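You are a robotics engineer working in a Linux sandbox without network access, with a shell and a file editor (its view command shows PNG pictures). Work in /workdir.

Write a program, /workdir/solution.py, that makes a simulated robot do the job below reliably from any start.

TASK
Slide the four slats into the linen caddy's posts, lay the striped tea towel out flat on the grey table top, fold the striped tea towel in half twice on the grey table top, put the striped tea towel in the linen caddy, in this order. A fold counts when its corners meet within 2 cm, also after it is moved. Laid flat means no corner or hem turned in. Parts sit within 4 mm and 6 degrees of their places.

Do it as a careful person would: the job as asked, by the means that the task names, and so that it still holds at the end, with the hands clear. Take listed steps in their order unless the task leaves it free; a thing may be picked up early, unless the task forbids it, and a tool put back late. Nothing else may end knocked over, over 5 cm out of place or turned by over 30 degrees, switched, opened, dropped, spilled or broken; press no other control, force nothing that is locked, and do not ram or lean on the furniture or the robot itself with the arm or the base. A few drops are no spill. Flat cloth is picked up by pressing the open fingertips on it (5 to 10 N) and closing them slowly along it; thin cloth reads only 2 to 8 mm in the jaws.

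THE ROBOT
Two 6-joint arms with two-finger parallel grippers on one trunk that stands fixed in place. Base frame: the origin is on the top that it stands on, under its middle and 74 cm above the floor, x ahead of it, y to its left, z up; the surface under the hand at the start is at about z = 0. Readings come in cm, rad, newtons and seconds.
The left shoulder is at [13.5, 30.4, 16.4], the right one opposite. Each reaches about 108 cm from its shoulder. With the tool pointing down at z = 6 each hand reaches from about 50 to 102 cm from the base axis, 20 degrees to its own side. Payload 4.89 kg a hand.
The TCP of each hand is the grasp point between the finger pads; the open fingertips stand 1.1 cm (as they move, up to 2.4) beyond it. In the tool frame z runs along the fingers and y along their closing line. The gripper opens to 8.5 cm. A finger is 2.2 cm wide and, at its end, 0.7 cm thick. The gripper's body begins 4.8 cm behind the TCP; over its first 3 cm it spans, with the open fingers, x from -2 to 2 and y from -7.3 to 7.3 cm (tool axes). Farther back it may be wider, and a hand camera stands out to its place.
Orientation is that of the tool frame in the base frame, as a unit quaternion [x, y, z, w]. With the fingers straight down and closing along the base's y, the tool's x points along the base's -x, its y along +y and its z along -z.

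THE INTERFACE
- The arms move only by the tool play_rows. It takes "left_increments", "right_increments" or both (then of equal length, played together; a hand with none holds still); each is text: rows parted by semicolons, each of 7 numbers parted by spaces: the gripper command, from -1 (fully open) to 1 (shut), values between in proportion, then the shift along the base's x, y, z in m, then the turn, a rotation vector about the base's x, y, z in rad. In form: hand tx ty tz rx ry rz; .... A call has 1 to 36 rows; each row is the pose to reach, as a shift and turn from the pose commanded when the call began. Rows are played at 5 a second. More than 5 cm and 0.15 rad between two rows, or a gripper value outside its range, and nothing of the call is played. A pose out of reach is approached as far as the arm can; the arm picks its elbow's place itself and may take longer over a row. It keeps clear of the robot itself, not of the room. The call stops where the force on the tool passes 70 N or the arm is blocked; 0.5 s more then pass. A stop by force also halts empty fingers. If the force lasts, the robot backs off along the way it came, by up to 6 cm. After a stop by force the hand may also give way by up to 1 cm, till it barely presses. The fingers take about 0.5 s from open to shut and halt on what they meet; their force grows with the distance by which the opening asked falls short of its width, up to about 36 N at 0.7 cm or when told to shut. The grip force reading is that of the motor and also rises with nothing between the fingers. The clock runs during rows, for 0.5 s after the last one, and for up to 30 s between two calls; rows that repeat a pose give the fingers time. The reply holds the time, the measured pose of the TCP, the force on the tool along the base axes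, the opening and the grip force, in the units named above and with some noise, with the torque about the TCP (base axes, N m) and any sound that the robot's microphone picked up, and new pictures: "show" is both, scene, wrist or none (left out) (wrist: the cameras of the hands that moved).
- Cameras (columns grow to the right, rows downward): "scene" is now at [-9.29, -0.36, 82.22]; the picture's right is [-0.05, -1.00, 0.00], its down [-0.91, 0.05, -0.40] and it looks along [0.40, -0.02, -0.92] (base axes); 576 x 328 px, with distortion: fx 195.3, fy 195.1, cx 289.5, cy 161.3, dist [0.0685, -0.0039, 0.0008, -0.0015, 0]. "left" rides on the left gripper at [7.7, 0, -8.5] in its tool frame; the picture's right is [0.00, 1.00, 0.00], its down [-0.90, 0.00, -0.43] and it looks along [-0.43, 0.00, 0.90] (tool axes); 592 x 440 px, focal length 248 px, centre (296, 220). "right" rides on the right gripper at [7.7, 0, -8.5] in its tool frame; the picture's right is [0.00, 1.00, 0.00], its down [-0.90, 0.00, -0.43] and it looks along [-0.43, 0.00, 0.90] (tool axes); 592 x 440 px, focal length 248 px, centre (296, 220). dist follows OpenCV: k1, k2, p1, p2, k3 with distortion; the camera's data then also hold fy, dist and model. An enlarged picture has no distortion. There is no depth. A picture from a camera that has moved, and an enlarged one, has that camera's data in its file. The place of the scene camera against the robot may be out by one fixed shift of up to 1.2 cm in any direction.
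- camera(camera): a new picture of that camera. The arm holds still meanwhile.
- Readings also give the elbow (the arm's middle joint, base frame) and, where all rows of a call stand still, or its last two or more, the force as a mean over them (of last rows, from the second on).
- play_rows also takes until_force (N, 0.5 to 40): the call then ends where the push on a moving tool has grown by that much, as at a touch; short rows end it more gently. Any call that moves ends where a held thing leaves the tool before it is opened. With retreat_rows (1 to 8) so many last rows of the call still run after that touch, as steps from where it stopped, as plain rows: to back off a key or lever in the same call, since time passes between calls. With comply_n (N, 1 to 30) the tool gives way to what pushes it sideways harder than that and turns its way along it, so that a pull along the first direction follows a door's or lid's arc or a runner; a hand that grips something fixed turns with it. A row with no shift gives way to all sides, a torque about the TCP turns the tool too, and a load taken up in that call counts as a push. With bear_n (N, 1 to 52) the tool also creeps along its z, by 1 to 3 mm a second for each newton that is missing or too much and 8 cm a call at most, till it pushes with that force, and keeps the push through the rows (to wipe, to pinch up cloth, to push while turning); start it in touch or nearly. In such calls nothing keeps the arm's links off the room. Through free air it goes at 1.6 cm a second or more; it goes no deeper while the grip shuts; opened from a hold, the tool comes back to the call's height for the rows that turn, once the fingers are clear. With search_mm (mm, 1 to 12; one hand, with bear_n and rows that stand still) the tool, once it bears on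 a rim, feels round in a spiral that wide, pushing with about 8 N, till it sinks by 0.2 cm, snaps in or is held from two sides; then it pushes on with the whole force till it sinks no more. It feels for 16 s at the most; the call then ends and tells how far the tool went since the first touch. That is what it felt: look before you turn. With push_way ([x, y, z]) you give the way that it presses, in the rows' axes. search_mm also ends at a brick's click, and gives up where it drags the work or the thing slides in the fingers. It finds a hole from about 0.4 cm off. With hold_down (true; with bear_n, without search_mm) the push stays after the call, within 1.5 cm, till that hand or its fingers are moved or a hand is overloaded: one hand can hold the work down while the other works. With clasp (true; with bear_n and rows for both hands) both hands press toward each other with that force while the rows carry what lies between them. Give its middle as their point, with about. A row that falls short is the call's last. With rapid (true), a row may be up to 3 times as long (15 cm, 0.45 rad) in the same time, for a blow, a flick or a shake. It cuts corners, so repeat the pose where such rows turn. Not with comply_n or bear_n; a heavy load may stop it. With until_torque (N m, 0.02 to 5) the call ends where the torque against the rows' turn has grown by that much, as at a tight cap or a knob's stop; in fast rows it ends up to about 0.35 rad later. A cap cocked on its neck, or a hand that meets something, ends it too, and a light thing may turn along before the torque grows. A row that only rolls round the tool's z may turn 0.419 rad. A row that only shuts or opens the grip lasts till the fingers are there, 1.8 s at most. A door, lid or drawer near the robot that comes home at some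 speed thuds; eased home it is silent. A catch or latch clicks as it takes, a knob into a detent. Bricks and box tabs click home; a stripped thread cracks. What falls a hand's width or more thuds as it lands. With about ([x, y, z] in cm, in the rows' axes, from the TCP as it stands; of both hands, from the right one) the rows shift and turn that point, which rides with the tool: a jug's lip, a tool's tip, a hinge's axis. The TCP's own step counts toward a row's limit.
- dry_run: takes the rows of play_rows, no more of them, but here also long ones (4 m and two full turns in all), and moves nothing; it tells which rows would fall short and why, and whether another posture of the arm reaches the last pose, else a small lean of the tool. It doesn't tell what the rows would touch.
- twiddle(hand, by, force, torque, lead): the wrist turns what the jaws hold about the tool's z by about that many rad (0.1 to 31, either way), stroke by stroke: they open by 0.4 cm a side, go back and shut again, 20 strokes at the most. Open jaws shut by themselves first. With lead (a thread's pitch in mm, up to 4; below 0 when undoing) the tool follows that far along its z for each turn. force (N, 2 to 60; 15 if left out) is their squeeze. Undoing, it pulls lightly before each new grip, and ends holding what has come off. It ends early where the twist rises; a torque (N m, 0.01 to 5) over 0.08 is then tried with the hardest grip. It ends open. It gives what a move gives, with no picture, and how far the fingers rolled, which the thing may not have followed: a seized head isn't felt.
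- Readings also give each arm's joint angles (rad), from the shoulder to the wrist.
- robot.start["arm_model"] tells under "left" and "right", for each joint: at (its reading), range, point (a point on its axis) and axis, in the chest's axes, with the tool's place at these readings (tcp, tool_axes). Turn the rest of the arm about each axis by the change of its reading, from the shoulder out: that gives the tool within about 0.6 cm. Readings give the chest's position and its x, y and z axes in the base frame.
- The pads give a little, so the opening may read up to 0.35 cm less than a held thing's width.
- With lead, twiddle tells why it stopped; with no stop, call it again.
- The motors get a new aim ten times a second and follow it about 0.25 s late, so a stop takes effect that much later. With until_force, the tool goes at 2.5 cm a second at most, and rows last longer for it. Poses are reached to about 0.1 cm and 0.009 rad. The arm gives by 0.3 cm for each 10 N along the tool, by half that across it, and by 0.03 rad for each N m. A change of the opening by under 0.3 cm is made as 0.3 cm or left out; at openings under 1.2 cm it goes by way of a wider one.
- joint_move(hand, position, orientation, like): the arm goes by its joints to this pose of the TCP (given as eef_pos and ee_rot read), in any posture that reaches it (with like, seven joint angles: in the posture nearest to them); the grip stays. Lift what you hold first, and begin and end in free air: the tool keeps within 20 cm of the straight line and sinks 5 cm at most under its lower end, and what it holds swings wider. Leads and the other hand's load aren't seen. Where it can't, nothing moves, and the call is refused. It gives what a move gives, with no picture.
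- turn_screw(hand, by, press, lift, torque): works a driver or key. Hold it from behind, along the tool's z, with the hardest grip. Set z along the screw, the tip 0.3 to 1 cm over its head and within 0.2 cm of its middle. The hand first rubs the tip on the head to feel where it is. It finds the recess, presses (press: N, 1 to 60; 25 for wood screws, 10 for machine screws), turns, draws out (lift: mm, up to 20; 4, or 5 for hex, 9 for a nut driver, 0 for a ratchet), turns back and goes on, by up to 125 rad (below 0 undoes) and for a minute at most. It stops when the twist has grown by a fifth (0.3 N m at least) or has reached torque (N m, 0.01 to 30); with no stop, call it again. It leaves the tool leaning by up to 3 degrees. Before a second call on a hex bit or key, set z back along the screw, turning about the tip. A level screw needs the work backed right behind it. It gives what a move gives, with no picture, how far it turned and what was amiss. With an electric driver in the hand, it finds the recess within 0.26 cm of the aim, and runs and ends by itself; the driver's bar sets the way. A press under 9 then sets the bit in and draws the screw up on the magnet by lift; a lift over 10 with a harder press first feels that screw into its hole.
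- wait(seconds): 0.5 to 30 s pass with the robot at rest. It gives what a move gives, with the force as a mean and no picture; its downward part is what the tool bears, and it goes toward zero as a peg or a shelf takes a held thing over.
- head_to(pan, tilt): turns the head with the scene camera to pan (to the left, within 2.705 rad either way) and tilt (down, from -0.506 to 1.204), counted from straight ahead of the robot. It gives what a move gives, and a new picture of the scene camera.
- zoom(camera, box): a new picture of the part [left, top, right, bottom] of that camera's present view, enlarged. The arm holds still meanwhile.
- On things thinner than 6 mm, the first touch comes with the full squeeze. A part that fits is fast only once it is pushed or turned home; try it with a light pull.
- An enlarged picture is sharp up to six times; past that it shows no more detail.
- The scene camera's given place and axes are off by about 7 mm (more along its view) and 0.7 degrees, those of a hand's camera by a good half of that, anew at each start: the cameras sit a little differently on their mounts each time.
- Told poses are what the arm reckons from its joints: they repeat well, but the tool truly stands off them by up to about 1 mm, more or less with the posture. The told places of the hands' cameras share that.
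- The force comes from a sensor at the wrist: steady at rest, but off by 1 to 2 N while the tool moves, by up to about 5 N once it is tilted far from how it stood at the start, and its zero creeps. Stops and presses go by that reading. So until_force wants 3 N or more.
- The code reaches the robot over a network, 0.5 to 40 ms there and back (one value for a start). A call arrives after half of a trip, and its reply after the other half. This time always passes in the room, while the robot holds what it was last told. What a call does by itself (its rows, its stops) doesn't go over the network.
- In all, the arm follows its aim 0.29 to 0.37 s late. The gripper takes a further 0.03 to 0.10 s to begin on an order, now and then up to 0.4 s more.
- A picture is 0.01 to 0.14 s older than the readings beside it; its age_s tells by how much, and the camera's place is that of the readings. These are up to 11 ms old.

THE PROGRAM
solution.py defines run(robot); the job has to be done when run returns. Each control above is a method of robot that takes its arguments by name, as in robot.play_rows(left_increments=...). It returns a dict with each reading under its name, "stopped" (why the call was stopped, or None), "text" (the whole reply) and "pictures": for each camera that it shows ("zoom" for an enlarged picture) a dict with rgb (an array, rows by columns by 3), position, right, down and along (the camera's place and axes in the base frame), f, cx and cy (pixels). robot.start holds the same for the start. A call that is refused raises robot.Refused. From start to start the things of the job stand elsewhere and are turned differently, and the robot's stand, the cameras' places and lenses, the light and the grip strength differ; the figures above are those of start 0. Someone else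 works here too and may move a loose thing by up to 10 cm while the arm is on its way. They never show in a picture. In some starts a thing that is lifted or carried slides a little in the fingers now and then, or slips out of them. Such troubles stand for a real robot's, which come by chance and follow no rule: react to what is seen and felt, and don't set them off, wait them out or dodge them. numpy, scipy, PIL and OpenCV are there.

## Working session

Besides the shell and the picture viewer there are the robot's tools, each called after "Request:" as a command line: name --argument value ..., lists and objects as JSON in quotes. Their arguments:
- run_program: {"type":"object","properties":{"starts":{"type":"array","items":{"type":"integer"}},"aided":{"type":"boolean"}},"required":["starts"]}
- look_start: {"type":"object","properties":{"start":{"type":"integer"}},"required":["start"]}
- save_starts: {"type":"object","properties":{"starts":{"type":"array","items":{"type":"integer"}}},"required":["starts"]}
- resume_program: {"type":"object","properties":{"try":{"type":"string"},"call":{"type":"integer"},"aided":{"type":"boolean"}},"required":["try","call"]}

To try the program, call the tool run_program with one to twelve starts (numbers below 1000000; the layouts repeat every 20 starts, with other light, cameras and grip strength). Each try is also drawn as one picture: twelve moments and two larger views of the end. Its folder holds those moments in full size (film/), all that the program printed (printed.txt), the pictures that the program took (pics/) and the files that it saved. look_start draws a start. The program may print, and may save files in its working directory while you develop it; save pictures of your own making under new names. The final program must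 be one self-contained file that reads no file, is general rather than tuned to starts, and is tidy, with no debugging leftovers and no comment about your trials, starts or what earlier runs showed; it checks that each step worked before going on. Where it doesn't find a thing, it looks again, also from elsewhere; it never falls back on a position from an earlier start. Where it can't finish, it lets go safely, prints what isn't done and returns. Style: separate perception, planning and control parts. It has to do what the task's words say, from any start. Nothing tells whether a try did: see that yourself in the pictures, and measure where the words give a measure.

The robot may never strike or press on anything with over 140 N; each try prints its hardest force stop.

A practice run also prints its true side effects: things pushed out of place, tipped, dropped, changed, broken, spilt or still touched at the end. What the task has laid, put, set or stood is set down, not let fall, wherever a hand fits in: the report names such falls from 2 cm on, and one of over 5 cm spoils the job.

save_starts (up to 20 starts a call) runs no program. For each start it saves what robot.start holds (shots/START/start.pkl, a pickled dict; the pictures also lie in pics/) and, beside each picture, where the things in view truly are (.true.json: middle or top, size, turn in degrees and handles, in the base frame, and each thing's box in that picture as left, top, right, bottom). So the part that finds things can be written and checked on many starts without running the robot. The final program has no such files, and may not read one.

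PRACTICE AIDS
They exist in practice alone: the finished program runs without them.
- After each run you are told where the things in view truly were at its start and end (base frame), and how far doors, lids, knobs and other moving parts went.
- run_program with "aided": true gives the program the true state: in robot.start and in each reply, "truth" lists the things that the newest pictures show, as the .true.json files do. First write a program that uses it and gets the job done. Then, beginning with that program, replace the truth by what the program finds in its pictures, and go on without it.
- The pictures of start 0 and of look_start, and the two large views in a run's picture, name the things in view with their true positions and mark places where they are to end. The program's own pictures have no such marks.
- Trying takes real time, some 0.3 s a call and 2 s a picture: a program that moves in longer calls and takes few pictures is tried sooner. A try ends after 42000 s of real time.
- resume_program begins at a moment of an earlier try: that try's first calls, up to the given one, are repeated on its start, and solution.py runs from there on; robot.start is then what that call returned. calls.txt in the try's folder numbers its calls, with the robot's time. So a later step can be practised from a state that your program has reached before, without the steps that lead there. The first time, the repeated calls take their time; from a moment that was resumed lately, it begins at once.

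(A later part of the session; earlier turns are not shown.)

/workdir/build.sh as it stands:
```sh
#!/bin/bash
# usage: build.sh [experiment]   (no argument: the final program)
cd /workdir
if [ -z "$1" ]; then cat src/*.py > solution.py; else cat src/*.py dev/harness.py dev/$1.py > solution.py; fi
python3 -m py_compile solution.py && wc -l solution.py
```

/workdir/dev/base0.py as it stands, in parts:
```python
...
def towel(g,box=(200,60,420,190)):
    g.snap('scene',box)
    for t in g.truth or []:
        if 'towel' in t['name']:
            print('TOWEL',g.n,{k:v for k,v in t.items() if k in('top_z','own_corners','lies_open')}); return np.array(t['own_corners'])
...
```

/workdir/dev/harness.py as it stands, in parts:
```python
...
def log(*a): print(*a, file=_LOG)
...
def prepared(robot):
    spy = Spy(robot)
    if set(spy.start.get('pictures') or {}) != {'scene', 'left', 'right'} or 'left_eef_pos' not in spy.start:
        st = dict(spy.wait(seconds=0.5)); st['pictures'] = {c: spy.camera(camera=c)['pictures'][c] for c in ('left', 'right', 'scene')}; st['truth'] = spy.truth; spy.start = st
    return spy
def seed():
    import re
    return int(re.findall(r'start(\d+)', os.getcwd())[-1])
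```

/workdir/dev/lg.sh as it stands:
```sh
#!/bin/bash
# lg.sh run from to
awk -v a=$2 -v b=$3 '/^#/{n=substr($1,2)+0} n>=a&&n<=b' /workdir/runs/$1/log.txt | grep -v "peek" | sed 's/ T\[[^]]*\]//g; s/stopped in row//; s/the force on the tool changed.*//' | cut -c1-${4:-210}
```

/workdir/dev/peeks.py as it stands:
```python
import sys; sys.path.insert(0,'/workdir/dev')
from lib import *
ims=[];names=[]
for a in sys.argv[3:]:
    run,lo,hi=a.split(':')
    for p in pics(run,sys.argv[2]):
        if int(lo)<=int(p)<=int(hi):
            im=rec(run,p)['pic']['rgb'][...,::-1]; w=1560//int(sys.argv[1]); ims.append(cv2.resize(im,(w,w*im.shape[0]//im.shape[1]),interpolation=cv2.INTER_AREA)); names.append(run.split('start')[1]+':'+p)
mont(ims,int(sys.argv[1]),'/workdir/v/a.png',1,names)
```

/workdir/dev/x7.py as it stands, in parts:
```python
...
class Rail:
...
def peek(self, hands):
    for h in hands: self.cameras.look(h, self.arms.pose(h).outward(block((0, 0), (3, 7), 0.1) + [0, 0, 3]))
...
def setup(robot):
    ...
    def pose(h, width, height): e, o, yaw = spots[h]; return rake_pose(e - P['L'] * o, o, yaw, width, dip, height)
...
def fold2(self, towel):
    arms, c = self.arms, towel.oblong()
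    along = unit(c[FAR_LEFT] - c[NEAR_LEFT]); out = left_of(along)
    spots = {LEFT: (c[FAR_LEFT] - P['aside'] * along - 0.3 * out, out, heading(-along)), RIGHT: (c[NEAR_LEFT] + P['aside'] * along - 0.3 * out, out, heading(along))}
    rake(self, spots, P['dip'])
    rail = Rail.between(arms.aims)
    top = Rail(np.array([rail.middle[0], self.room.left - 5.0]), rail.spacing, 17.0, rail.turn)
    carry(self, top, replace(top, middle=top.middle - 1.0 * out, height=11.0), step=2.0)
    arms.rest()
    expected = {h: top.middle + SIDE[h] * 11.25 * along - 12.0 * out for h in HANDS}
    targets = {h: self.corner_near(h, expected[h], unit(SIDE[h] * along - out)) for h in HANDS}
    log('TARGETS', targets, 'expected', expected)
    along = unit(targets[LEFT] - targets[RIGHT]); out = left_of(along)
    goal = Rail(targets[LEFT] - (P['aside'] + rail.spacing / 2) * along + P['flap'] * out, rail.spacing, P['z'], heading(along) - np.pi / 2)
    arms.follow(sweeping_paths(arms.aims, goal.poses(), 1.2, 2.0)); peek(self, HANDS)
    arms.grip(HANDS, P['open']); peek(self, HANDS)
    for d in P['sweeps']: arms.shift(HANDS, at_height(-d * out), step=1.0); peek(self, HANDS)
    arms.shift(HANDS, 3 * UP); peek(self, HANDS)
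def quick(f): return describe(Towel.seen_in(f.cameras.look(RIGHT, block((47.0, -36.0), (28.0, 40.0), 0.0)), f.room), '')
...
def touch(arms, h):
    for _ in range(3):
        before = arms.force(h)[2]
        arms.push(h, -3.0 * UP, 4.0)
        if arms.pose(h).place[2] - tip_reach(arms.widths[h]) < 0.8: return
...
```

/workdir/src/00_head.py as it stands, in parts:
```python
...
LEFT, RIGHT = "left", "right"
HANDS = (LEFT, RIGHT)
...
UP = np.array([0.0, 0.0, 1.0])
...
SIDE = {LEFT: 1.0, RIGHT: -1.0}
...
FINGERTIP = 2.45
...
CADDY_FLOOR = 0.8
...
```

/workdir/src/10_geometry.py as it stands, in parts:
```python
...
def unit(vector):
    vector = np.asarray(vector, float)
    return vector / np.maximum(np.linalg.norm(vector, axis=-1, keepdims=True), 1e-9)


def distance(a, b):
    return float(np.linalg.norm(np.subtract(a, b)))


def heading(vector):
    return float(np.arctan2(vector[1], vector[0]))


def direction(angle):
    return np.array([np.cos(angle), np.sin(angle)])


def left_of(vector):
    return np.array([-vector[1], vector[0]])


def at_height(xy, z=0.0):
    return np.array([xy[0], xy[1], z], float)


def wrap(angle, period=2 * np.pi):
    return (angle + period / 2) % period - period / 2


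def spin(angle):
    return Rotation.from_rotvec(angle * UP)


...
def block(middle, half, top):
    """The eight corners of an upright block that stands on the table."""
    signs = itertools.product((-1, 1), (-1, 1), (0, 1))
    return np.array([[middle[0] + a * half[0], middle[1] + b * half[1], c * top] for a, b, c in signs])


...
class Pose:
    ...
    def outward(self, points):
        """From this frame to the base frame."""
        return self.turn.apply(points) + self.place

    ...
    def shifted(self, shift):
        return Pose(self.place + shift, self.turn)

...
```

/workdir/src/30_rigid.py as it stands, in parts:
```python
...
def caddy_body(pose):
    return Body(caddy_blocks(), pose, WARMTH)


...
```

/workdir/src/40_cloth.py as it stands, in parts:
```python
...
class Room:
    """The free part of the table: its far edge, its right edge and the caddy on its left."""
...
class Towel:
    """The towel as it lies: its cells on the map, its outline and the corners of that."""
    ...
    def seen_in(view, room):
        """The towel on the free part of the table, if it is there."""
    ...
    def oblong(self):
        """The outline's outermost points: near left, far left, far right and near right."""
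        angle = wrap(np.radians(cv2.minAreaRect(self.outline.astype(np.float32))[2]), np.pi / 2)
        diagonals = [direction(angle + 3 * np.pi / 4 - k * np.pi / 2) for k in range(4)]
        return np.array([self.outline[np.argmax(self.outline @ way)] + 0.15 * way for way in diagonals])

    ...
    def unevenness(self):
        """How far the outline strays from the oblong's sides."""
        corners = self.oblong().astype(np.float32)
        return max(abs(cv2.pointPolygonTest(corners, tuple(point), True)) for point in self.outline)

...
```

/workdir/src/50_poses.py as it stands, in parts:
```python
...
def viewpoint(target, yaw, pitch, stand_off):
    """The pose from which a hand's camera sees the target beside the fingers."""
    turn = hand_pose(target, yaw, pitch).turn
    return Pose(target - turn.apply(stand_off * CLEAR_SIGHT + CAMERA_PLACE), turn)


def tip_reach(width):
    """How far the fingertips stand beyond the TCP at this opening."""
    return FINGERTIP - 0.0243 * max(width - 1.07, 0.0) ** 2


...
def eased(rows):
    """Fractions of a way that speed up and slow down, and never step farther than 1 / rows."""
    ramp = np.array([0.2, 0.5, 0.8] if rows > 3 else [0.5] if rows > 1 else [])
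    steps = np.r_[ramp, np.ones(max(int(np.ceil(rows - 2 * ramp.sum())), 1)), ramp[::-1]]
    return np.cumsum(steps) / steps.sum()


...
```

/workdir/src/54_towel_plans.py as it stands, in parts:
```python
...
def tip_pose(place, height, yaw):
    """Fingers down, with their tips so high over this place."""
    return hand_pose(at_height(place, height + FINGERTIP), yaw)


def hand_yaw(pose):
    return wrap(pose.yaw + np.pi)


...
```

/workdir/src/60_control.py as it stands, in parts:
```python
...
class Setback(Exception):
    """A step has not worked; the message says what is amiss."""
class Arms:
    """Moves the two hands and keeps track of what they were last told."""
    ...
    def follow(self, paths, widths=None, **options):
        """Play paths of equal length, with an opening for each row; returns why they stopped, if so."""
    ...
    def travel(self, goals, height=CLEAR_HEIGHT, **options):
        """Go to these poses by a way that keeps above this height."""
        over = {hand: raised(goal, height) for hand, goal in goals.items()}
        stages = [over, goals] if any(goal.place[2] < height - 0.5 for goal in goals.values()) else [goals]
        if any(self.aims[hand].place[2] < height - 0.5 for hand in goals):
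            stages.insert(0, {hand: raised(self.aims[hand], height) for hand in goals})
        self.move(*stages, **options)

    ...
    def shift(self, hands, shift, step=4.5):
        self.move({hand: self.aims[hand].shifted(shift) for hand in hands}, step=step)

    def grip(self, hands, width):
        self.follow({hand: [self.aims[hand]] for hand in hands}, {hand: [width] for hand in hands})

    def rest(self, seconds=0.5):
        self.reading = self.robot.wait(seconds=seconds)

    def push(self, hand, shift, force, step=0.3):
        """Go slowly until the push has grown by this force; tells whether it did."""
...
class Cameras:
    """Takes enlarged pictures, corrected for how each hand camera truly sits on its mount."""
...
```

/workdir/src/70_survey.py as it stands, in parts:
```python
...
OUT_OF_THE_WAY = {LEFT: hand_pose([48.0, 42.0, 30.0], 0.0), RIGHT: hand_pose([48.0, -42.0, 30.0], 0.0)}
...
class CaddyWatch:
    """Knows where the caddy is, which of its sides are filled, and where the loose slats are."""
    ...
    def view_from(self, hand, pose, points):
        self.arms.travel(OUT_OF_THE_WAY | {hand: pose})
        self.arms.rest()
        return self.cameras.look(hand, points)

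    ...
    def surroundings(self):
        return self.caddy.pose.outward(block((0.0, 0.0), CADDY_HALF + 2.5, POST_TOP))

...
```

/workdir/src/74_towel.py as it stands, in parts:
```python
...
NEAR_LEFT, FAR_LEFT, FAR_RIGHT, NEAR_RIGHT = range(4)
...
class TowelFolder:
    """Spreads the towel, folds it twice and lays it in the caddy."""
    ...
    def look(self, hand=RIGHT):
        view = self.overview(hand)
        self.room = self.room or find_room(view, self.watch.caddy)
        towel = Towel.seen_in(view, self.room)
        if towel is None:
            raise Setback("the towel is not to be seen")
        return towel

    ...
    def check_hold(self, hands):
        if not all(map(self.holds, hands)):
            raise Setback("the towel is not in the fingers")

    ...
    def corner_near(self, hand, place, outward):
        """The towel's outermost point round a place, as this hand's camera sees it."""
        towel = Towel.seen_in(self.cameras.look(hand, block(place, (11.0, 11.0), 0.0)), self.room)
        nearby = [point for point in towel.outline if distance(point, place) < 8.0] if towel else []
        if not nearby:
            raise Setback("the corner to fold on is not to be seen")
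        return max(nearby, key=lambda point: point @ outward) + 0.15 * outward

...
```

```bash
cd /workdir && ls runs | tail -3 && for r in 031 032 033; do grep -h "PIC" runs/${r}_start1/log.txt | grep -v prepared | cut -c1-170 | uniq -f3 ; echo; done; cat dev/x6.py | head -60
```

```text
035_start1
036_start1
037_start2
#9 PIC left go/peek/look ([[57.3, -36.9, 2.2], [57.5, -10.3, 1.2], [57.2, -9.9, 0.4], [57.0, -38.2, 0.1]], 0.43, 4.0)
#12 PIC left go/peek/look ([[57.9, -26.6, 5.6], [57.0, -21.5, 4.9], [56.0, -21.8, 4.6], [56.4, -23.3, 4.2]], 0.11, 19.5)
#16 PIC left go/peek/look ([[59.1, -7.8, 2.1], [56.2, -8.1, 0.1], [57.8, -9.1, 0.1], [60.3, -8.4, 0.1]], 0.25, 3.8)
#20 PIC left go/peek/look ([[59.8, -7.8, 2.1], [56.8, -8.2, 0.1], [58.4, -9.2, 0.1], [61.0, -8.4, 0.1]], 0.26, 4.3)
#24 PIC right go/look/overview/look ([[59.8, -7.8, 2.1], [56.8, -8.2, 0.1], [58.4, -9.2, 0.1], [61.0, -8.4, 0.1]], 0.26, 4.3)

#9 PIC left go/peek/look ([[57.3, -37.1, 2.5], [58.0, -10.3, 1.3], [57.8, -10.1, 0.4], [56.9, -38.2, 0.1]], 0.46, 2.8)
#12 PIC left go/peek/look ([[57.4, -36.9, 2.2], [57.5, -10.1, 1.3], [57.2, -9.9, 0.4], [56.9, -38.3, 0.1]], 0.44, 3.5)
#15 PIC left go/peek/look ([[57.7, -27.1, 5.2], [56.8, -21.4, 4.5], [55.8, -21.7, 4.1], [56.9, -24.1, 4.1]], 0.12, 19.4)
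#19 PIC left go/peek/look ([[59.2, -8.2, 2.4], [59.5, -8.7, 0.1], [60.3, -10.2, 0.1], [60.4, -8.1, 0.1]], 0.25, 2.8)
#23 PIC left go/peek/look ([[59.6, -8.3, 2.4], [59.9, -8.9, 0.1], [60.8, -10.3, 0.1], [60.9, -8.2, 0.1]], 0.26, 4.1)
#27 PIC right go/look/overview/look ([[59.5, -8.3, 2.4], [59.9, -8.9, 0.1], [60.8, -10.3, 0.1], [60.9, -8.2, 0.1]], 0.26, 4.1)

#9 PIC left go/peek/look ([[57.1, -37.0, 2.4], [57.8, -10.1, 1.3], [57.5, -9.9, 0.4], [56.7, -38.2, 0.1]], 0.46, 2.6)
#12 PIC left go/peek/look ([[57.2, -36.7, 2.2], [57.8, -11.8, 1.4], [57.3, -10.1, 0.5], [56.9, -37.8, 0.1]], 0.43, 4.5)
#15 PIC left go/peek/look ([[57.3, -25.9, 4.5], [56.5, -22.2, 4.6], [55.7, -22.7, 3.5], [56.4, -22.5, 3.4]], 0.09, 19.4)
#19 PIC left go/peek/look ([[59.4, -7.9, 2.1], [59.5, -9.6, 0.1], [59.8, -10.1, 0.2], [60.5, -8.7, 0.1]], 0.25, 5.1)
#23 PIC left go/peek/look ([[59.0, -7.9, 2.2], [59.3, -9.5, 0.1], [59.6, -10.0, 0.2], [60.3, -8.6, 0.1]], 0.27, 3.0)
#27 PIC right go/look/overview/look ([[59.0, -7.9, 2.2], [59.3, -9.5, 0.1], [59.6, -10.0, 0.2], [60.3, -8.6, 0.1]], 0.27, 3.0)

SHOW_TOWEL = True
@dataclass(frozen=True)
class Rail:
    middle: np.ndarray
    spacing: float
    height: float
    turn: float = 0.0
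    @staticmethod
    def between(poses):
        left, right = (poses[hand].place for hand in HANDS)
        return Rail((left + right)[:2] / 2, distance(left, right), (left + right)[2] / 2 - FINGERTIP, heading(left - right) - np.pi / 2)
    def poses(self):
        return held_apart(self.middle, self.spacing, self.height, self.turn)
    def numbers(self):
        return np.r_[self.middle, self.spacing, self.height, self.turn]
def rail_paths(rails, step):
    stages = []
    for a, b in zip(rails, rails[1:]):
        change = b.numbers() - a.numbers()
        rows = max(np.linalg.norm(change[:4]) + abs(change[4]) * a.spacing / 2, 32 * abs(change[4])) / step
        for part in eased(rows):
            x, y, *rest = a.numbers() + part * change
            stages.append(Rail(np.array([x, y]), *rest).poses())
    return {hand: [stage[hand] for stage in stages] for hand in HANDS}
def describe(t, tag):
    log('TOWEL', tag, 'area %.2f' % (t.area / 1350), 'size', t.size(), 'uneven %.1f' % t.unevenness(), 'oblong', t.oblong().round(1).tolist(), [(c.place.round(1).tolist(), round(float(c.score), 2)) for c in t.corners if c.score > 0.3]); return t
_look = TowelFolder.look
TowelFolder.look = lambda self, *a: describe(_look(self, *a), '')
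def peek(self, hands):
    for h in hands: self.cameras.look(h, self.arms.pose(h).outward(block((0, 0), (3, 7), 0.1) + [0, 0, 3]))
def scene(self):
    m = Rail.between(self.arms.aims); self.cameras.look('scene', block(m.middle, (22, 26), m.height + 4))
def crease_pinches(towel, aside):
    c = towel.oblong()
    near, far = (c[NEAR_LEFT] + c[NEAR_RIGHT]) / 2, (c[FAR_LEFT] + c[FAR_RIGHT]) / 2
    way = unit(far - near); near, far = near + aside * way, far - aside * way
    while reach_to_spare(LEFT, at_height(far, CLEAR_HEIGHT)) < 0: far = far - 0.2 * way
    while distance(near, ARM_BASE[RIGHT]) < 27: near = near + 0.2 * way
    return Rail((near + far) / 2, distance(near, far), 0.0, heading(way) - np.pi / 2)
def carry(self, *rails, step=2.5):
    s = self.arms.follow(rail_paths([Rail.between(self.arms.aims), *rails], step))
    if s: raise Setback(s)
    self.check_hold(HANDS)
def pinch(self, poses, width=PINCH_OPENING):
    arms = self.arms
    arms.travel({hand: pose.shifted(1.5 * UP) for hand, pose in poses.items()}, width=width)
    for hand in poses:
        arms.push(hand, -2.8 * UP, 4.0)
    parts = np.linspace(0.0, 1.0, int(width / 0.55) + 1); widths = width * (1 - parts)
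    depths = P['press'] - 0.06 * parts - 0.02 * (np.arange(len(parts)) % 2) + tip_reach(width) - [tip_reach(w) for w in widths]
    arms.follow({hand: [arms.aims[hand].shifted(-depth * UP) for depth in depths] for hand in poses}, {hand: widths for hand in poses})
    arms.shift(poses, 1.5 * UP)
    self.check_hold(poses)
TowelFolder.pinch = pinch
def fold(self, towel, n):
    arms, room = self.arms, self.room
    size = towel.size(); drop, breadth = (size[1] + size[3]) / 4, (size[0] + size[2]) / 2
    rail = crease_pinches(towel, P['aside'][n])
    offset = (rail.middle - towel.oblong().mean(axis=0)) @ direction(rail.turn + np.pi / 2)
    self.pinch(rail.poses(), P['w'][n]); peek(self, HANDS)
```

```bash
cd /workdir && cat >> dev/base7.py <<'E'
def beak(self, spots, w, press=0.1):
    """spots: hand -> pose"""
    arms = self.arms
    arms.travel({h: p.shifted(1.0 * UP) for h, p in spots.items()}, width=w)
    for h in spots: touch(arms, h)
    peek(self, spots)
    widths = np.linspace(w, 1.0, int((w - 1.0) / 0.5) + 1)
    ws = [*widths, widths[-1]]; cmd = [w, *widths]
    paths = {h: [arms.aims[h].shifted((tip_reach(x) - tip_reach(w) - press - 0.02 * (k % 2)) * UP) for k, x in enumerate(cmd)] for h in spots}
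    half = len(cmd) * 2 // 3
    for a, b in ((0, half), (half, 99)):
        arms.follow({h: paths[h][a:b] for h in spots}, {h: cmd[a:b] for h in spots})
        if a == 0: peek(self, spots)
    arms.grip(spots, 0.0); arms.shift(spots, 1.5 * UP); peek(self, spots)
E
cat dev/base7.py - > dev/x7.py <<'E'
P = dict(press=0.25)
def go(robot):
    f = setup(robot); arms = f.arms; t = quick(f); c = t.oblong()
    def test(h, k, s, w):
        d = unit(unit(c[k - 1] - c[k]) + unit(c[(k + 1) % 4] - c[k]))
        log('TEST', h, k, s, w)
        beak(f, {h: tip_pose(c[k] + s * d, 0.0, heading(d))}, w)
        arms.shift([h], at_height(2 * d, 4.0), step=1.5); arms.shift([h], at_height(-2 * d, -5.0), step=1.5)
        arms.grip([h], 4.0); arms.shift([h], 4 * UP, step=1.5); peek(f, [h])
        arms.travel({h: OUT_OF_THE_WAY[h]})
    if seed() == 2:
        test(RIGHT, FAR_RIGHT, 2.0, 6.8); test(RIGHT, FAR_LEFT, 2.6, 7.8); test(RIGHT, NEAR_LEFT, 1.8, 6.2); test(RIGHT, NEAR_RIGHT, 2.0, 4.5)
    else:
        test(LEFT, FAR_LEFT, 2.8, 8.0)
    f.look()
E
./build.sh x7
```

```text
1890 solution.py
```

Request:
resume_program --try "037_start2" --call 28 --aided true

```text
start 2: the program ran to its end; ended at 154 s after 68 calls; force stops 0; side effects: none; picture: runs/038_start2/film.png
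truly, at the start (base frame, cm): linen caddy middle [46.8, 7.6, 3.2], turned 90.0 degrees; long green slat middle [46.1, 24.2, 3.3], turned 174.0 degrees; short green slat middle [46.5, 27.6, 3.3], turned 174.0 degrees; short green slat middle [46.9, 30.9, 3.3], turned 174.0 degrees; long green slat middle [47.2, 34.3, 3.3], turned 174.0 degrees; striped tea towel middle [44.3, -27.4, 2.1], its own corners [[32.4, -29.8, 0.1], [35.9, -20.3, 0.1], [41.0, -20.1, 0.1], [53.1, -34.0, 0.1]], 21% lying open; grey table top top [27.0, -11.0, 0.0], turned 90.0 degrees; linen caddy top [46.8, 7.6, 0.8], turned 90.0 degrees; slat rack middle [46.7, 29.3, 1.1], turned 84.0 degrees
truly, at the end (base frame, cm): linen caddy middle [46.8, 7.6, 3.2], turned 90.0 degrees; long green slat middle [46.1, 24.2, 3.3], turned 174.0 degrees; short green slat middle [46.5, 27.6, 3.3], turned 174.0 degrees; short green slat middle [46.9, 30.9, 3.3], turned 174.0 degrees; long green slat middle [47.2, 34.3, 3.3], turned 174.0 degrees; striped tea towel middle [43.4, -26.7, 1.8], its own corners [[32.3, -27.4, 0.1], [37.1, -18.7, 0.1], [41.9, -17.7, 0.2], [56.5, -25.6, 0.1]], 23% lying open; grey table top top [27.0, -11.0, 0.0], turned 90.0 degrees; linen caddy top [46.8, 7.6, 0.8], turned 90.0 degrees; slat rack middle [46.7, 29.3, 1.1], turned 84.0 degrees
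```

```bash
cd /workdir && sed -n '105,111p' runs/037_start2/calls.txt | cut -c1-120; wc -l runs/037_start2/calls.txt runs/033_start1/calls.txt; tail -2 runs/033_start1/calls.txt | cut -c1-100
```

```text
105 207.1 s play_rows
106 211.8 s play_rows
107 212.9 s wait
108 212.9 s zoom
109 219.8 s play_rows
110 222.0 s play_rows
111 224.2 s play_rows
 145 runs/037_start2/calls.txt
 149 runs/033_start1/calls.txt
 294 total
148 277.4 s wait
149 277.4 s zoom
```

Request:
resume_program --try "037_start2" --call 108 --aided true

```text
start 2: the program ran to its end; ended at 362 s after 68 calls; force stops 0; side effects: none; picture: runs/039_start2/film.png
truly, at the start (base frame, cm): linen caddy middle [46.8, 7.6, 3.2], turned 90.0 degrees; long green slat middle [46.1, 24.2, 3.3], turned 174.0 degrees; short green slat middle [46.5, 27.6, 3.3], turned 174.0 degrees; short green slat middle [46.9, 30.9, 3.3], turned 174.0 degrees; long green slat middle [47.2, 34.3, 3.3], turned 174.0 degrees; striped tea towel middle [44.3, -27.4, 2.1], its own corners [[32.4, -29.8, 0.1], [35.9, -20.3, 0.1], [41.0, -20.1, 0.1], [53.1, -34.0, 0.1]], 21% lying open; grey table top top [27.0, -11.0, 0.0], turned 90.0 degrees; linen caddy top [46.8, 7.6, 0.8], turned 90.0 degrees; slat rack middle [46.7, 29.3, 1.1], turned 84.0 degrees
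truly, at the end (base frame, cm): linen caddy middle [46.8, 7.6, 3.2], turned 90.0 degrees; long green slat middle [46.1, 24.2, 3.3], turned 174.0 degrees; short green slat middle [46.5, 27.6, 3.3], turned 174.0 degrees; short green slat middle [46.9, 30.9, 3.3], turned 174.0 degrees; long green slat middle [47.2, 34.3, 3.3], turned 174.0 degrees; striped tea towel middle [45.8, -24.3, 0.3], its own corners [[57.7, -8.9, 0.3], [55.6, -39.9, 0.2], [56.0, -39.7, 0.1], [56.1, -8.5, 0.1]], 50% lying open; grey table top top [27.0, -11.0, 0.0], turned 90.0 degrees; linen caddy top [46.8, 7.6, 0.8], turned 90.0 degrees; slat rack middle [46.7, 29.3, 1.1], turned 84.0 degrees
```

```bash
cd /workdir; grep -h "PIC\|TEST\|beak/grip" runs/039_start2/log.txt | grep -v prepared | sed 's/go.*look//; s/ T\[[^]]*\]//' | cut -c1-130; python3 dev/peeks.py 4 peek 039_start2:0:99
```

```text
#5 PIC right  ([[58.0, -8.1, 0.1], [57.3, -39.2, 0.6], [56.7, -39.0, 0.2], [56.0, -7.7, 0.1]], 0.52, 1.7)
TEST right 2 2.0 6.8
#8 PIC right  ([[58.0, -8.1, 0.1], [57.3, -39.2, 0.6], [56.7, -39.0, 0.2], [56.0, -7.7, 0.1]], 0.52, 1.7)
#10 PIC right  ([[58.0, -8.1, 0.1], [56.8, -38.7, 0.4], [56.8, -38.4, 0.1], [56.0, -7.7, 0.1]], 0.51, 1.8)
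#12 t=241.9 go/test/beak/grip | r [56.12, -37.8, 2.42] y135.4 F[-1.0, 0.3, 3.0] op0.32 
#14 PIC right  ([[58.4, -8.8, 0.1], [56.3, -38.0, 1.9], [56.5, -38.1, 1.6], [56.3, -8.2, 0.1]], 0.49, 3.7)
#19 PIC right  ([[58.3, -8.7, 0.1], [56.9, -38.5, 0.2], [56.8, -38.6, 0.1], [56.3, -8.2, 0.1]], 0.5, 2.0)
TEST right 1 2.6 7.8
#23 PIC right  ([[58.3, -8.7, 0.1], [56.9, -38.5, 0.2], [56.8, -38.6, 0.1], [56.3, -8.2, 0.1]], 0.5, 2.0)
#25 PIC right  ([[57.8, -9.0, 0.9], [57.0, -38.6, 0.2], [56.8, -38.6, 0.1], [56.7, -9.4, 0.1]], 0.5, 2.1)
#27 t=287.3 go/test/beak/grip | r [56.38, -9.78, 2.42] y-136.0 F[-1.1, -0.4, 2.8] op0.24 
#29 PIC right  ([[57.0, -9.2, 1.8], [57.1, -38.6, 0.2], [56.9, -38.7, 0.1], [56.7, -9.0, 0.1]], 0.49, 3.9)
#34 PIC right  ([[57.5, -9.5, 0.6], [57.1, -38.6, 0.2], [56.9, -38.7, 0.1], [56.7, -9.0, 0.3]], 0.49, 2.9)
TEST right 0 1.8 6.2
#38 PIC right  ([[57.5, -9.5, 0.6], [57.1, -38.6, 0.2], [56.9, -38.7, 0.1], [56.7, -9.0, 0.3]], 0.49, 2.9)
#40 PIC right  ([[57.3, -9.3, 0.6], [57.1, -38.6, 0.2], [56.9, -38.7, 0.1], [56.7, -8.9, 0.2]], 0.49, 2.9)
#42 t=322.1 go/test/beak/grip | r [36.02, -8.86, 2.42] y-45.5 F[-1.0, -0.5, 3.2] op0.21 
#44 PIC right  ([[57.6, -8.4, 0.3], [57.1, -38.6, 0.3], [56.9, -38.7, 0.1], [56.4, -8.4, 0.1]], 0.49, 3.9)
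#49 PIC right  ([[57.7, -8.4, 0.3], [57.1, -38.6, 0.2], [56.9, -38.7, 0.1], [56.4, -8.4, 0.1]], 0.5, 2.2)
TEST right 3 2.0 4.5
#53 PIC right  ([[57.7, -8.4, 0.3], [57.1, -38.6, 0.2], [56.9, -38.7, 0.1], [56.4, -8.4, 0.1]], 0.5, 2.2)
#55 PIC right  ([[57.9, -8.6, 0.2], [56.4, -39.2, 0.3], [56.4, -39.3, 0.1], [56.4, -8.4, 0.1]], 0.51, 2.2)
#57 t=347.9 go/test/beak/grip | r [35.82, -38.69, 2.65] y45.8 F[-0.4, -0.1, 3.4] op0.28 
#59 PIC right  ([[57.7, -8.9, 0.3], [55.4, -40.0, 0.2], [55.6, -39.8, 0.1], [56.1, -8.5, 0.1]], 0.5, 2.8)
#64 PIC right  ([[57.7, -8.9, 0.3], [55.6, -39.9, 0.2], [56.0, -39.7, 0.1], [56.1, -8.5, 0.1]], 0.5, 2.0)
#68 PIC right  ([[57.7, -8.9, 0.3], [55.6, -39.9, 0.2], [56.0, -39.7, 0.1], [56.1, -8.5, 0.1]], 0.5, 2.0)
```

View /workdir/v/a.png

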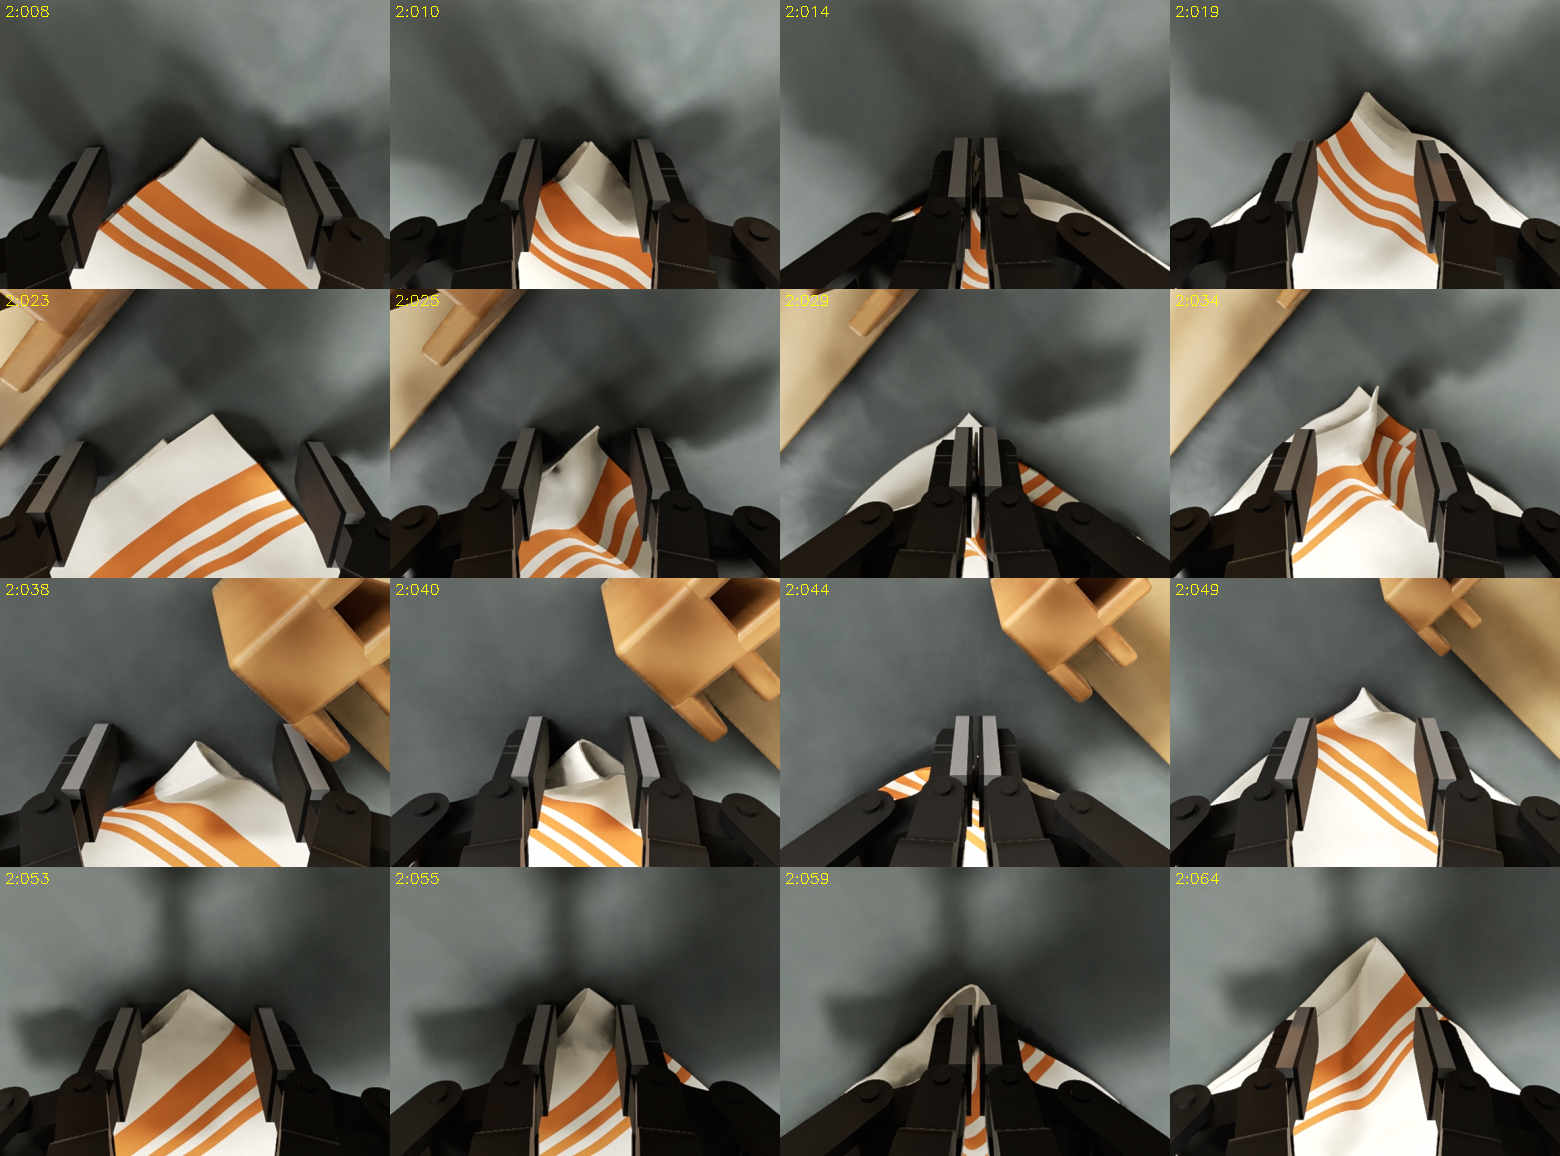

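```bash
cd /workdir && dev/lg.sh 039_start2 21 28 150 && cat > dev/base8.py <<'E'
SHOW_TOWEL = True
N = int(os.path.basename(os.getcwd())[:3])
@dataclass(frozen=True)
class Rail:
    middle: np.ndarray
    spacing: float
    height: float
    turn: float = 0.0
    @staticmethod
    def between(poses):
        left, right = (poses[hand].place for hand in HANDS)
        return Rail((left + right)[:2] / 2, distance(left, right), (left + right)[2] / 2 - FINGERTIP, heading(left - right) - np.pi / 2)
    def poses(self):
        return {hand: tip_pose(self.middle + SIDE[hand] * self.spacing / 2 * left_of(direction(self.turn)), self.height, self.turn - SIDE[hand] * np.pi / 4) for hand in HANDS}
    def numbers(self):
        return np.r_[self.middle, self.spacing, self.height, self.turn]
    def moved(self, back, height):
        return replace(self, middle=self.middle + back * direction(self.turn), height=height)
def rail_paths(rails, step):
    stages = []
    for a, b in zip(rails, rails[1:]):
        change = b.numbers() - a.numbers()
        rows = max(np.linalg.norm(change[:4]) + abs(change[4]) * a.spacing / 2, 32 * abs(change[4])) / step
        for part in eased(rows):
            x, y, *rest = a.numbers() + part * change
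            stages.append(Rail(np.array([x, y]), *rest).poses())
    return {hand: [stage[hand] for stage in stages] for hand in HANDS}
def describe(t, tag):
    log('TOWEL', tag, 'area %.2f' % (t.area / 1350), 'size', t.size(), 'uneven %.1f' % t.unevenness(), 'oblong', t.oblong().round(1).tolist()); return t
_look = TowelFolder.look
TowelFolder.look = lambda self, *a: describe(_look(self, *a), '')
def peek(self, hands=HANDS):
    for h in hands: self.cameras.look(h, self.arms.pose(h).outward(block((1, 0), (4, 8), 0.1) + [0, 0, 3]))
def scene(self):
    m = Rail.between(self.arms.aims); self.cameras.look('scene', block(m.middle, (22, 26), m.height + 4))
def carry(self, *rails, step=2.5):
    s = self.arms.follow(rail_paths([Rail.between(self.arms.aims), *rails], step))
    if s: raise Setback(s)
    self.check_hold(HANDS)
def run(robot):
    try: go(robot)
    except Setback as e: print('FAILED', e)
def setup(robot):
    robot = prepared(robot); arms = Arms(robot); cams = Cameras(robot, arms); watch = CaddyWatch(arms, cams)
    cams.corrections[LEFT] = np.array([0.1855311370001148, 0.6363435080982724, -0.09748756785998249, -0.00168070632743552, 0.004189659541022817, -0.0069116379815663785])
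    cams.corrections[RIGHT] = np.array([0.19112100426210593, -0.241395678374685, 0.28310448218549716, -0.0007959129251565775, 0.00205269980932993, 0.003400883933600777])
    watch.caddy = caddy_body(Pose(np.array([46.42, 8.08, 0]), spin(np.radians(0.83))))
    if seed() == 2:
        cams.corrections[LEFT] = np.array([0.13554866676066388, -0.049106308005222296, -0.3200754148910142, 0.0006797379406269778, 0.005971330252512671, 0.001101897146836067])
        cams.corrections[RIGHT] = np.array([0.06415596591885174, 0.1032520377822253, -0.3943691659255608, 0.00035289282853893857, -0.0025488754512740836, -0.000725277284488535])
        watch.caddy = caddy_body(Pose(np.array([46.91, 7.62, 0]), spin(np.radians(0.47))))
    f = TowelFolder(arms, cams, watch); f.room = Room(67.14, -71.05, watch.caddy)
    for h in HANDS: log('CORR', h, *cams.corrections[h])
    log(P); return f
def quick(f): return describe(Towel.seen_in(f.cameras.look(RIGHT, block((47.0, -36.0), (28.0, 40.0), 0.0)), f.room), '')
def touch(arms, h):
    for _ in range(3):
        arms.push(h, -3.0 * UP, 4.0)
        if arms.pose(h).place[2] - tip_reach(arms.widths[h]) < 0.8: return
def beak(self, spots, w, r):
    arms = self.arms
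    arms.travel({h: p.shifted(0.8 * UP) for h, p in spots.items()}, width=w)
    for h in spots: touch(arms, h)
    parts = np.linspace(0, 1, int(w / P['step']) + 1); widths = w * (1 - parts)
    paths = {h: [arms.aims[h].shifted(at_height(r * part * direction(hand_yaw(spots[h])), tip_reach(x) - tip_reach(w) - P['press'])) for part, x in zip(parts, widths)] for h in spots}
    arms.follow(paths, {h: widths for h in spots})
    arms.shift(spots, 2.0 * UP); peek(self, spots); self.check_hold(spots)
def take(self, towel, ks, n):
    c = towel.oblong(); spots = {}
    for h, k in zip(HANDS, ks):
        d = unit(unit(c[k - 1] - c[k]) + unit(c[(k + 1) % 4] - c[k]))
        spots[h] = tip_pose(c[k] + P['s'][n] * d, 0.0, heading(d))
    beak(self, spots, P['w'][n], P['r'][n])
    rail = Rail.between(self.arms.aims)
    return rail, (rail.middle - c[list(ks)].mean(axis=0)) @ direction(rail.turn)
def fold(self, towel, n):
    arms, room = self.arms, self.room
    size = towel.size(); length, breadth = (size[1] + size[3]) / 2, (size[0] + size[2]) / 2
    rail, inset = take(self, towel, (FAR_LEFT, NEAR_LEFT), n)
    hang = length - P['held']
    start = Rail(np.array([33.0, room.left - 5.5 - breadth / 2]), rail.spacing, hang + 3.0)
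    carry(self, rail.moved(length * 0.25, hang * 0.6), rail.moved(length * 0.25, hang + 3.0), start, step=3.0); arms.rest(); scene(self)
    run = min(P['run'] * length / 2, room.far - 33.0)
    apex = start.moved(run, hang - length / 2)
    carry(self, start.moved(0.0, hang + 1.0), apex, step=2.0); scene(self)
    carry(self, apex.moved(-P['lag'] - (apex.height - 7.0), 7.0), step=2.0); arms.rest()
    for look in range(2):
        expected = {h: apex.middle + [-P['lag'] - length / 2, SIDE[h] * breadth / 2] for h in HANDS}
        targets = {h: self.corner_near(h, expected[h], unit([-1.0, SIDE[h]])) for h in HANDS}
        log('TARGETS', targets, 'expected', expected)
        goal = Rail((targets[LEFT] + targets[RIGHT]) / 2, rail.spacing, 0.0, heading(targets[LEFT] - targets[RIGHT]) - np.pi / 2).moved(inset + P['aim'][n], P['z'][n])
        carry(self, goal.moved(2.5, 3.0) if look == 0 else goal, step=1.5); arms.rest()
    peek(self); arms.grip(HANDS, P['open']); arms.shift(HANDS, 4 * UP, step=1.5); peek(self)
def stow(self, towel):
    arms, caddy = self.arms, self.watch.caddy.pose
    rail, inset = take(self, towel, (NEAR_LEFT, NEAR_RIGHT), 2)
    goal = Rail(caddy.place[:2], rail.spacing, 0.0, wrap(caddy.yaw, np.pi) - np.pi / 2).moved(inset - 7.0, CADDY_FLOOR + 0.3)
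    carry(self, rail.moved(8.0, 12.0), rail.moved(8.0, 22.0), goal.moved(20.0, 22.0)); scene(self)
    carry(self, goal.moved(19.0, 12.0), goal.moved(10.0, 7.0), goal, step=1.5); scene(self)
    peek(self); arms.grip(HANDS, 2.5); arms.shift(HANDS, 8 * UP, step=1.5); peek(self)
E
cat dev/base8.py - > dev/x7.py <<'E'
P = dict(press=0.15, step=0.3, s=(2.2, 2.6, 2.8), w=(6.0, 7.6, 8.0), r=(1.0, 1.5, 1.5), held=3.0, run=1.6, lag=3.0, aim=(0, 0), z=(0.4, 0.6), open=4.0)
def go(robot):
    f = setup(robot); t = quick(f)
    fold(f, t, 0); t = f.look(); log('STAGE fold1')
    fold(f, t, 1); t = f.look(); log('STAGE fold2')
    stow(f, t); f.watch.view_from(RIGHT, viewpoint(f.watch.caddy.pose.place, 0.0, 0.1, 42.0), f.watch.surroundings())
E
./build.sh x7
```

```text
#21 t=259.9 go/test/beak/travel/move | r [56.39, -9.78, 3.41] y-136.0 F[-0.4, -0.1, -0.1] op7.8 
#22 t=262.3 go/test/beak/touch/push | r [56.4, -9.8, 1.35] y-136.0 F[0.0, 0.1, 0.8] op7.8 STOP  9 (right hand): 
#24 t=265.1 go/test/beak | r [56.41, -9.8, 2.3] y-136.0 F[-1.1, -0.5, 4.2] op3.64 
#26 t=281.6 go/test/beak | r [56.4, -9.78, 2.44] y-136.0 F[-0.5, -0.1, 3.1] op1.01 
#27 t=287.3 go/test/beak/grip | r [56.38, -9.78, 2.42] y-136.0 F[-1.1, -0.4, 2.8] op0.24 
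#28 t=288.2 go/test/beak/shift/move | r [56.34, -9.79, 3.86] y-136.0 F[-0.1, -0.2, -0.3] op0.24 
1807 solution.py
```

Request:
resume_program --try "015_start2" --call 80 --aided true

```text
start 2: the program crashed; ended at 189 s after 14 calls; force stops 0; side effects: striped tea towel is still touched; picture: runs/040_start2/film.png
truly, at the start (base frame, cm): linen caddy middle [46.8, 7.6, 3.2], turned 90.0 degrees; long green slat middle [46.1, 24.2, 3.3], turned 174.0 degrees; short green slat middle [46.5, 27.6, 3.3], turned 174.0 degrees; short green slat middle [46.9, 30.9, 3.3], turned 174.0 degrees; long green slat middle [47.2, 34.3, 3.3], turned 174.0 degrees; striped tea towel middle [44.3, -27.4, 2.1], its own corners [[32.4, -29.8, 0.1], [35.9, -20.3, 0.1], [41.0, -20.1, 0.1], [53.1, -34.0, 0.1]], 21% lying open; grey table top top [27.0, -11.0, 0.0], turned 90.0 degrees; linen caddy top [46.8, 7.6, 0.8], turned 90.0 degrees; slat rack middle [46.7, 29.3, 1.1], turned 84.0 degrees
truly, at the end (base frame, cm): linen caddy middle [46.8, 7.6, 3.2], turned 90.0 degrees; long green slat middle [46.1, 24.2, 3.3], turned 174.0 degrees; short green slat middle [46.5, 27.6, 3.3], turned 174.0 degrees; short green slat middle [46.9, 30.9, 3.3], turned 174.0 degrees; long green slat middle [47.2, 34.3, 3.3], turned 174.0 degrees; striped tea towel middle [45.1, -30.9, 11.1], its own corners [[59.7, -47.0, 0.1], [29.1, -47.1, 0.1], [32.4, -20.2, 30.1], [61.3, -21.5, 26.6]], 53% lying open; grey table top top [27.0, -11.0, 0.0], turned 90.0 degrees; linen caddy top [46.8, 7.6, 0.8], turned 90.0 degrees
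Traceback (most recent call last):
  File "solution.py", line 1742, in run
    try: go(robot)
         ~~^^^^^^^
  File "solution.py", line 1805, in go
    fold(f, t, 0); t = f.look(); log('STAGE fold1')
    ~~~~^^^^^^^^^
  File "solution.py", line 1783, in fold
    carry(self, rail.moved(length * 0.25, hang * 0.6), rail.moved(length * 0.25, hang + 3.0), start, step=3.0); arms.rest(); scene(self)
    ~~~~~^^^^^^^^^^^^^^^^^^^^^^^^^^^^^^^^^^^^^^^^^^^^^^^^^^^^^^^^^^^^^^^^^^^^^^^^^^^^^^^^^^^^^^^^^^^^^^^^^^^^^
  File "solution.py", line 1738, in carry
    s = self.arms.follow(rail_paths([Rail.between(self.arms.aims), *rails], step))
  File "solution.py", line 1040, in follow
    self.reading = self.robot.play_rows(**texts, **options)
                   ~~~~~~~~~~~~~~~~~~~~^^^^^^^^^^^^^^^^^^^^
  File "solution.py", line 1652, in call
    try: r = f(**kw)
             ~^^^^^^
Refused: row 1 steps farther than a row can; nothing moved
```

```bash
cd /workdir && dev/lg.sh 040_start2 6 28 330; python3 dev/peeks.py 4 peek 040_start2:0:99
```

```text
#6 t=162.8 go/fold/take/beak/travel/move | l [61.22, -10.82, 3.27] y-138.2 F[0.4, -0.3, 0.1] op6.05 | r [33.46, -9.23, 3.27] y-47.6 F[-0.1, -0.2, -0.3] op5.98 
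#7 t=164.6 go/fold/take/beak/touch/push | l [61.22, -10.81, 2.06] y-138.2 F[0.4, -0.4, 1.7] op6.05 STOP  6 (left hand): 
#8 t=166.4 go/fold/take/beak/touch/push | r [33.47, -9.21, 2.06] y-47.6 F[0.0, -0.1, 1.1] op5.98 STOP  6 (right hand): 
#9 t=185.0 go/fold/take/beak | l [60.4, -11.5, 2.56] y-138.3 F[-0.4, 1.4, 2.6] op0.28 | r [34.12, -9.94, 2.57] y-47.6 F[1.1, 0.6, 2.6] op0.28 
#10 t=185.9 go/fold/take/beak/shift/move | l [60.45, -11.46, 4.42] y-138.3 F[-1.2, 0.4, -0.7] op0.28 | r [34.12, -9.97, 4.46] y-47.6 F[1.3, -0.4, -0.3] op0.28 
#13 t=189.4 go/fold/carry | l [59.75, -22.88, 28.81] y-138.3 F[-0.9, 0.0, -0.4] op0.28 | r [33.51, -21.5, 30.29] y-48.2 F[1.1, -0.3, -1.1] op0.28 
  NOTE left hand out of reach, approached as far as the arm can: row 14 (row 14: joint 3 at its end (1 is at the shoulder); short by 1.5 cm and 0.0 rad)
REFUSED go/fold/carry play_rows Refused('row 1 steps farther than a row can; nothing moved')
```

View /workdir/v/a.png

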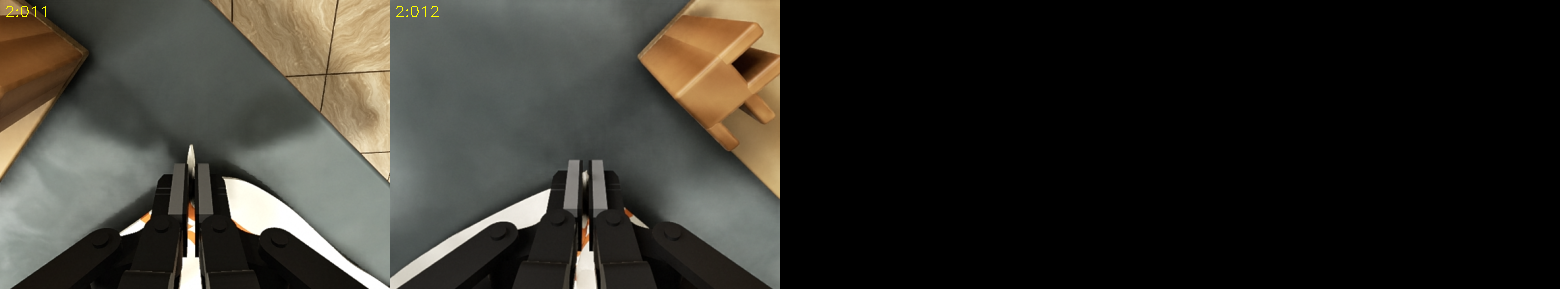

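```bash
cd /workdir && cat runs/*/log.txt | grep -h "NOTE\|REFUSED" | sed 's/[0-9.]\+/N/g' | cut -c1-200 | sort | uniq -c | sort -rn | head -20;  cat runs/*/log.txt | grep -ho "STOP.*" | sed 's/[0-9.]\+/N/g' | cut -c1-200 | sort | uniq -c | sort -rn | head
```

```text
     74   NOTE stops so far: N
     16   NOTE left hand out of reach, approached as far as the arm can: row N (row N: joint N at its end (N is at the shoulder); short by N cm and N rad)
      6   NOTE right hand out of reach, approached as far as the arm can: row N (row N: the arm would meet the robot's body; short by N cm and N rad)
      2   NOTE right hand out of reach, approached as far as the arm can: row N (row N: the arm would meet the other arm; short by N cm and N rad)
      1 REFUSED go/fold/carry play_rows Refused('row N steps farther than a row can; nothing moved')
      1   NOTE right hand out of reach, approached as far as the arm can: row N (row N: joint N at its end (N is at the shoulder); short by N cm and N rad)
     98 STOP stopped in row N (left hand): the force on the tool changed by as much as was asked; the c
     96 STOP stopped in row N (right hand): the force on the tool changed by as much as was asked; the 
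     77 STOP stopped in row N (left hand): the force on the tool changed by as much as was asked; the 
     13 STOP stopped in row N (left hand): the held thing left the tool; the commanded pose is now the 
     11 STOP stopped in row N (right hand): the force on the tool changed by as much as was asked; the
      4 STOP stopped in row N (left hand): the held thing left the tool; the commanded pose is now the
      4 STOP stopped in row N (left hand): the arm was blocked (arm near the other arm); the commanded
```

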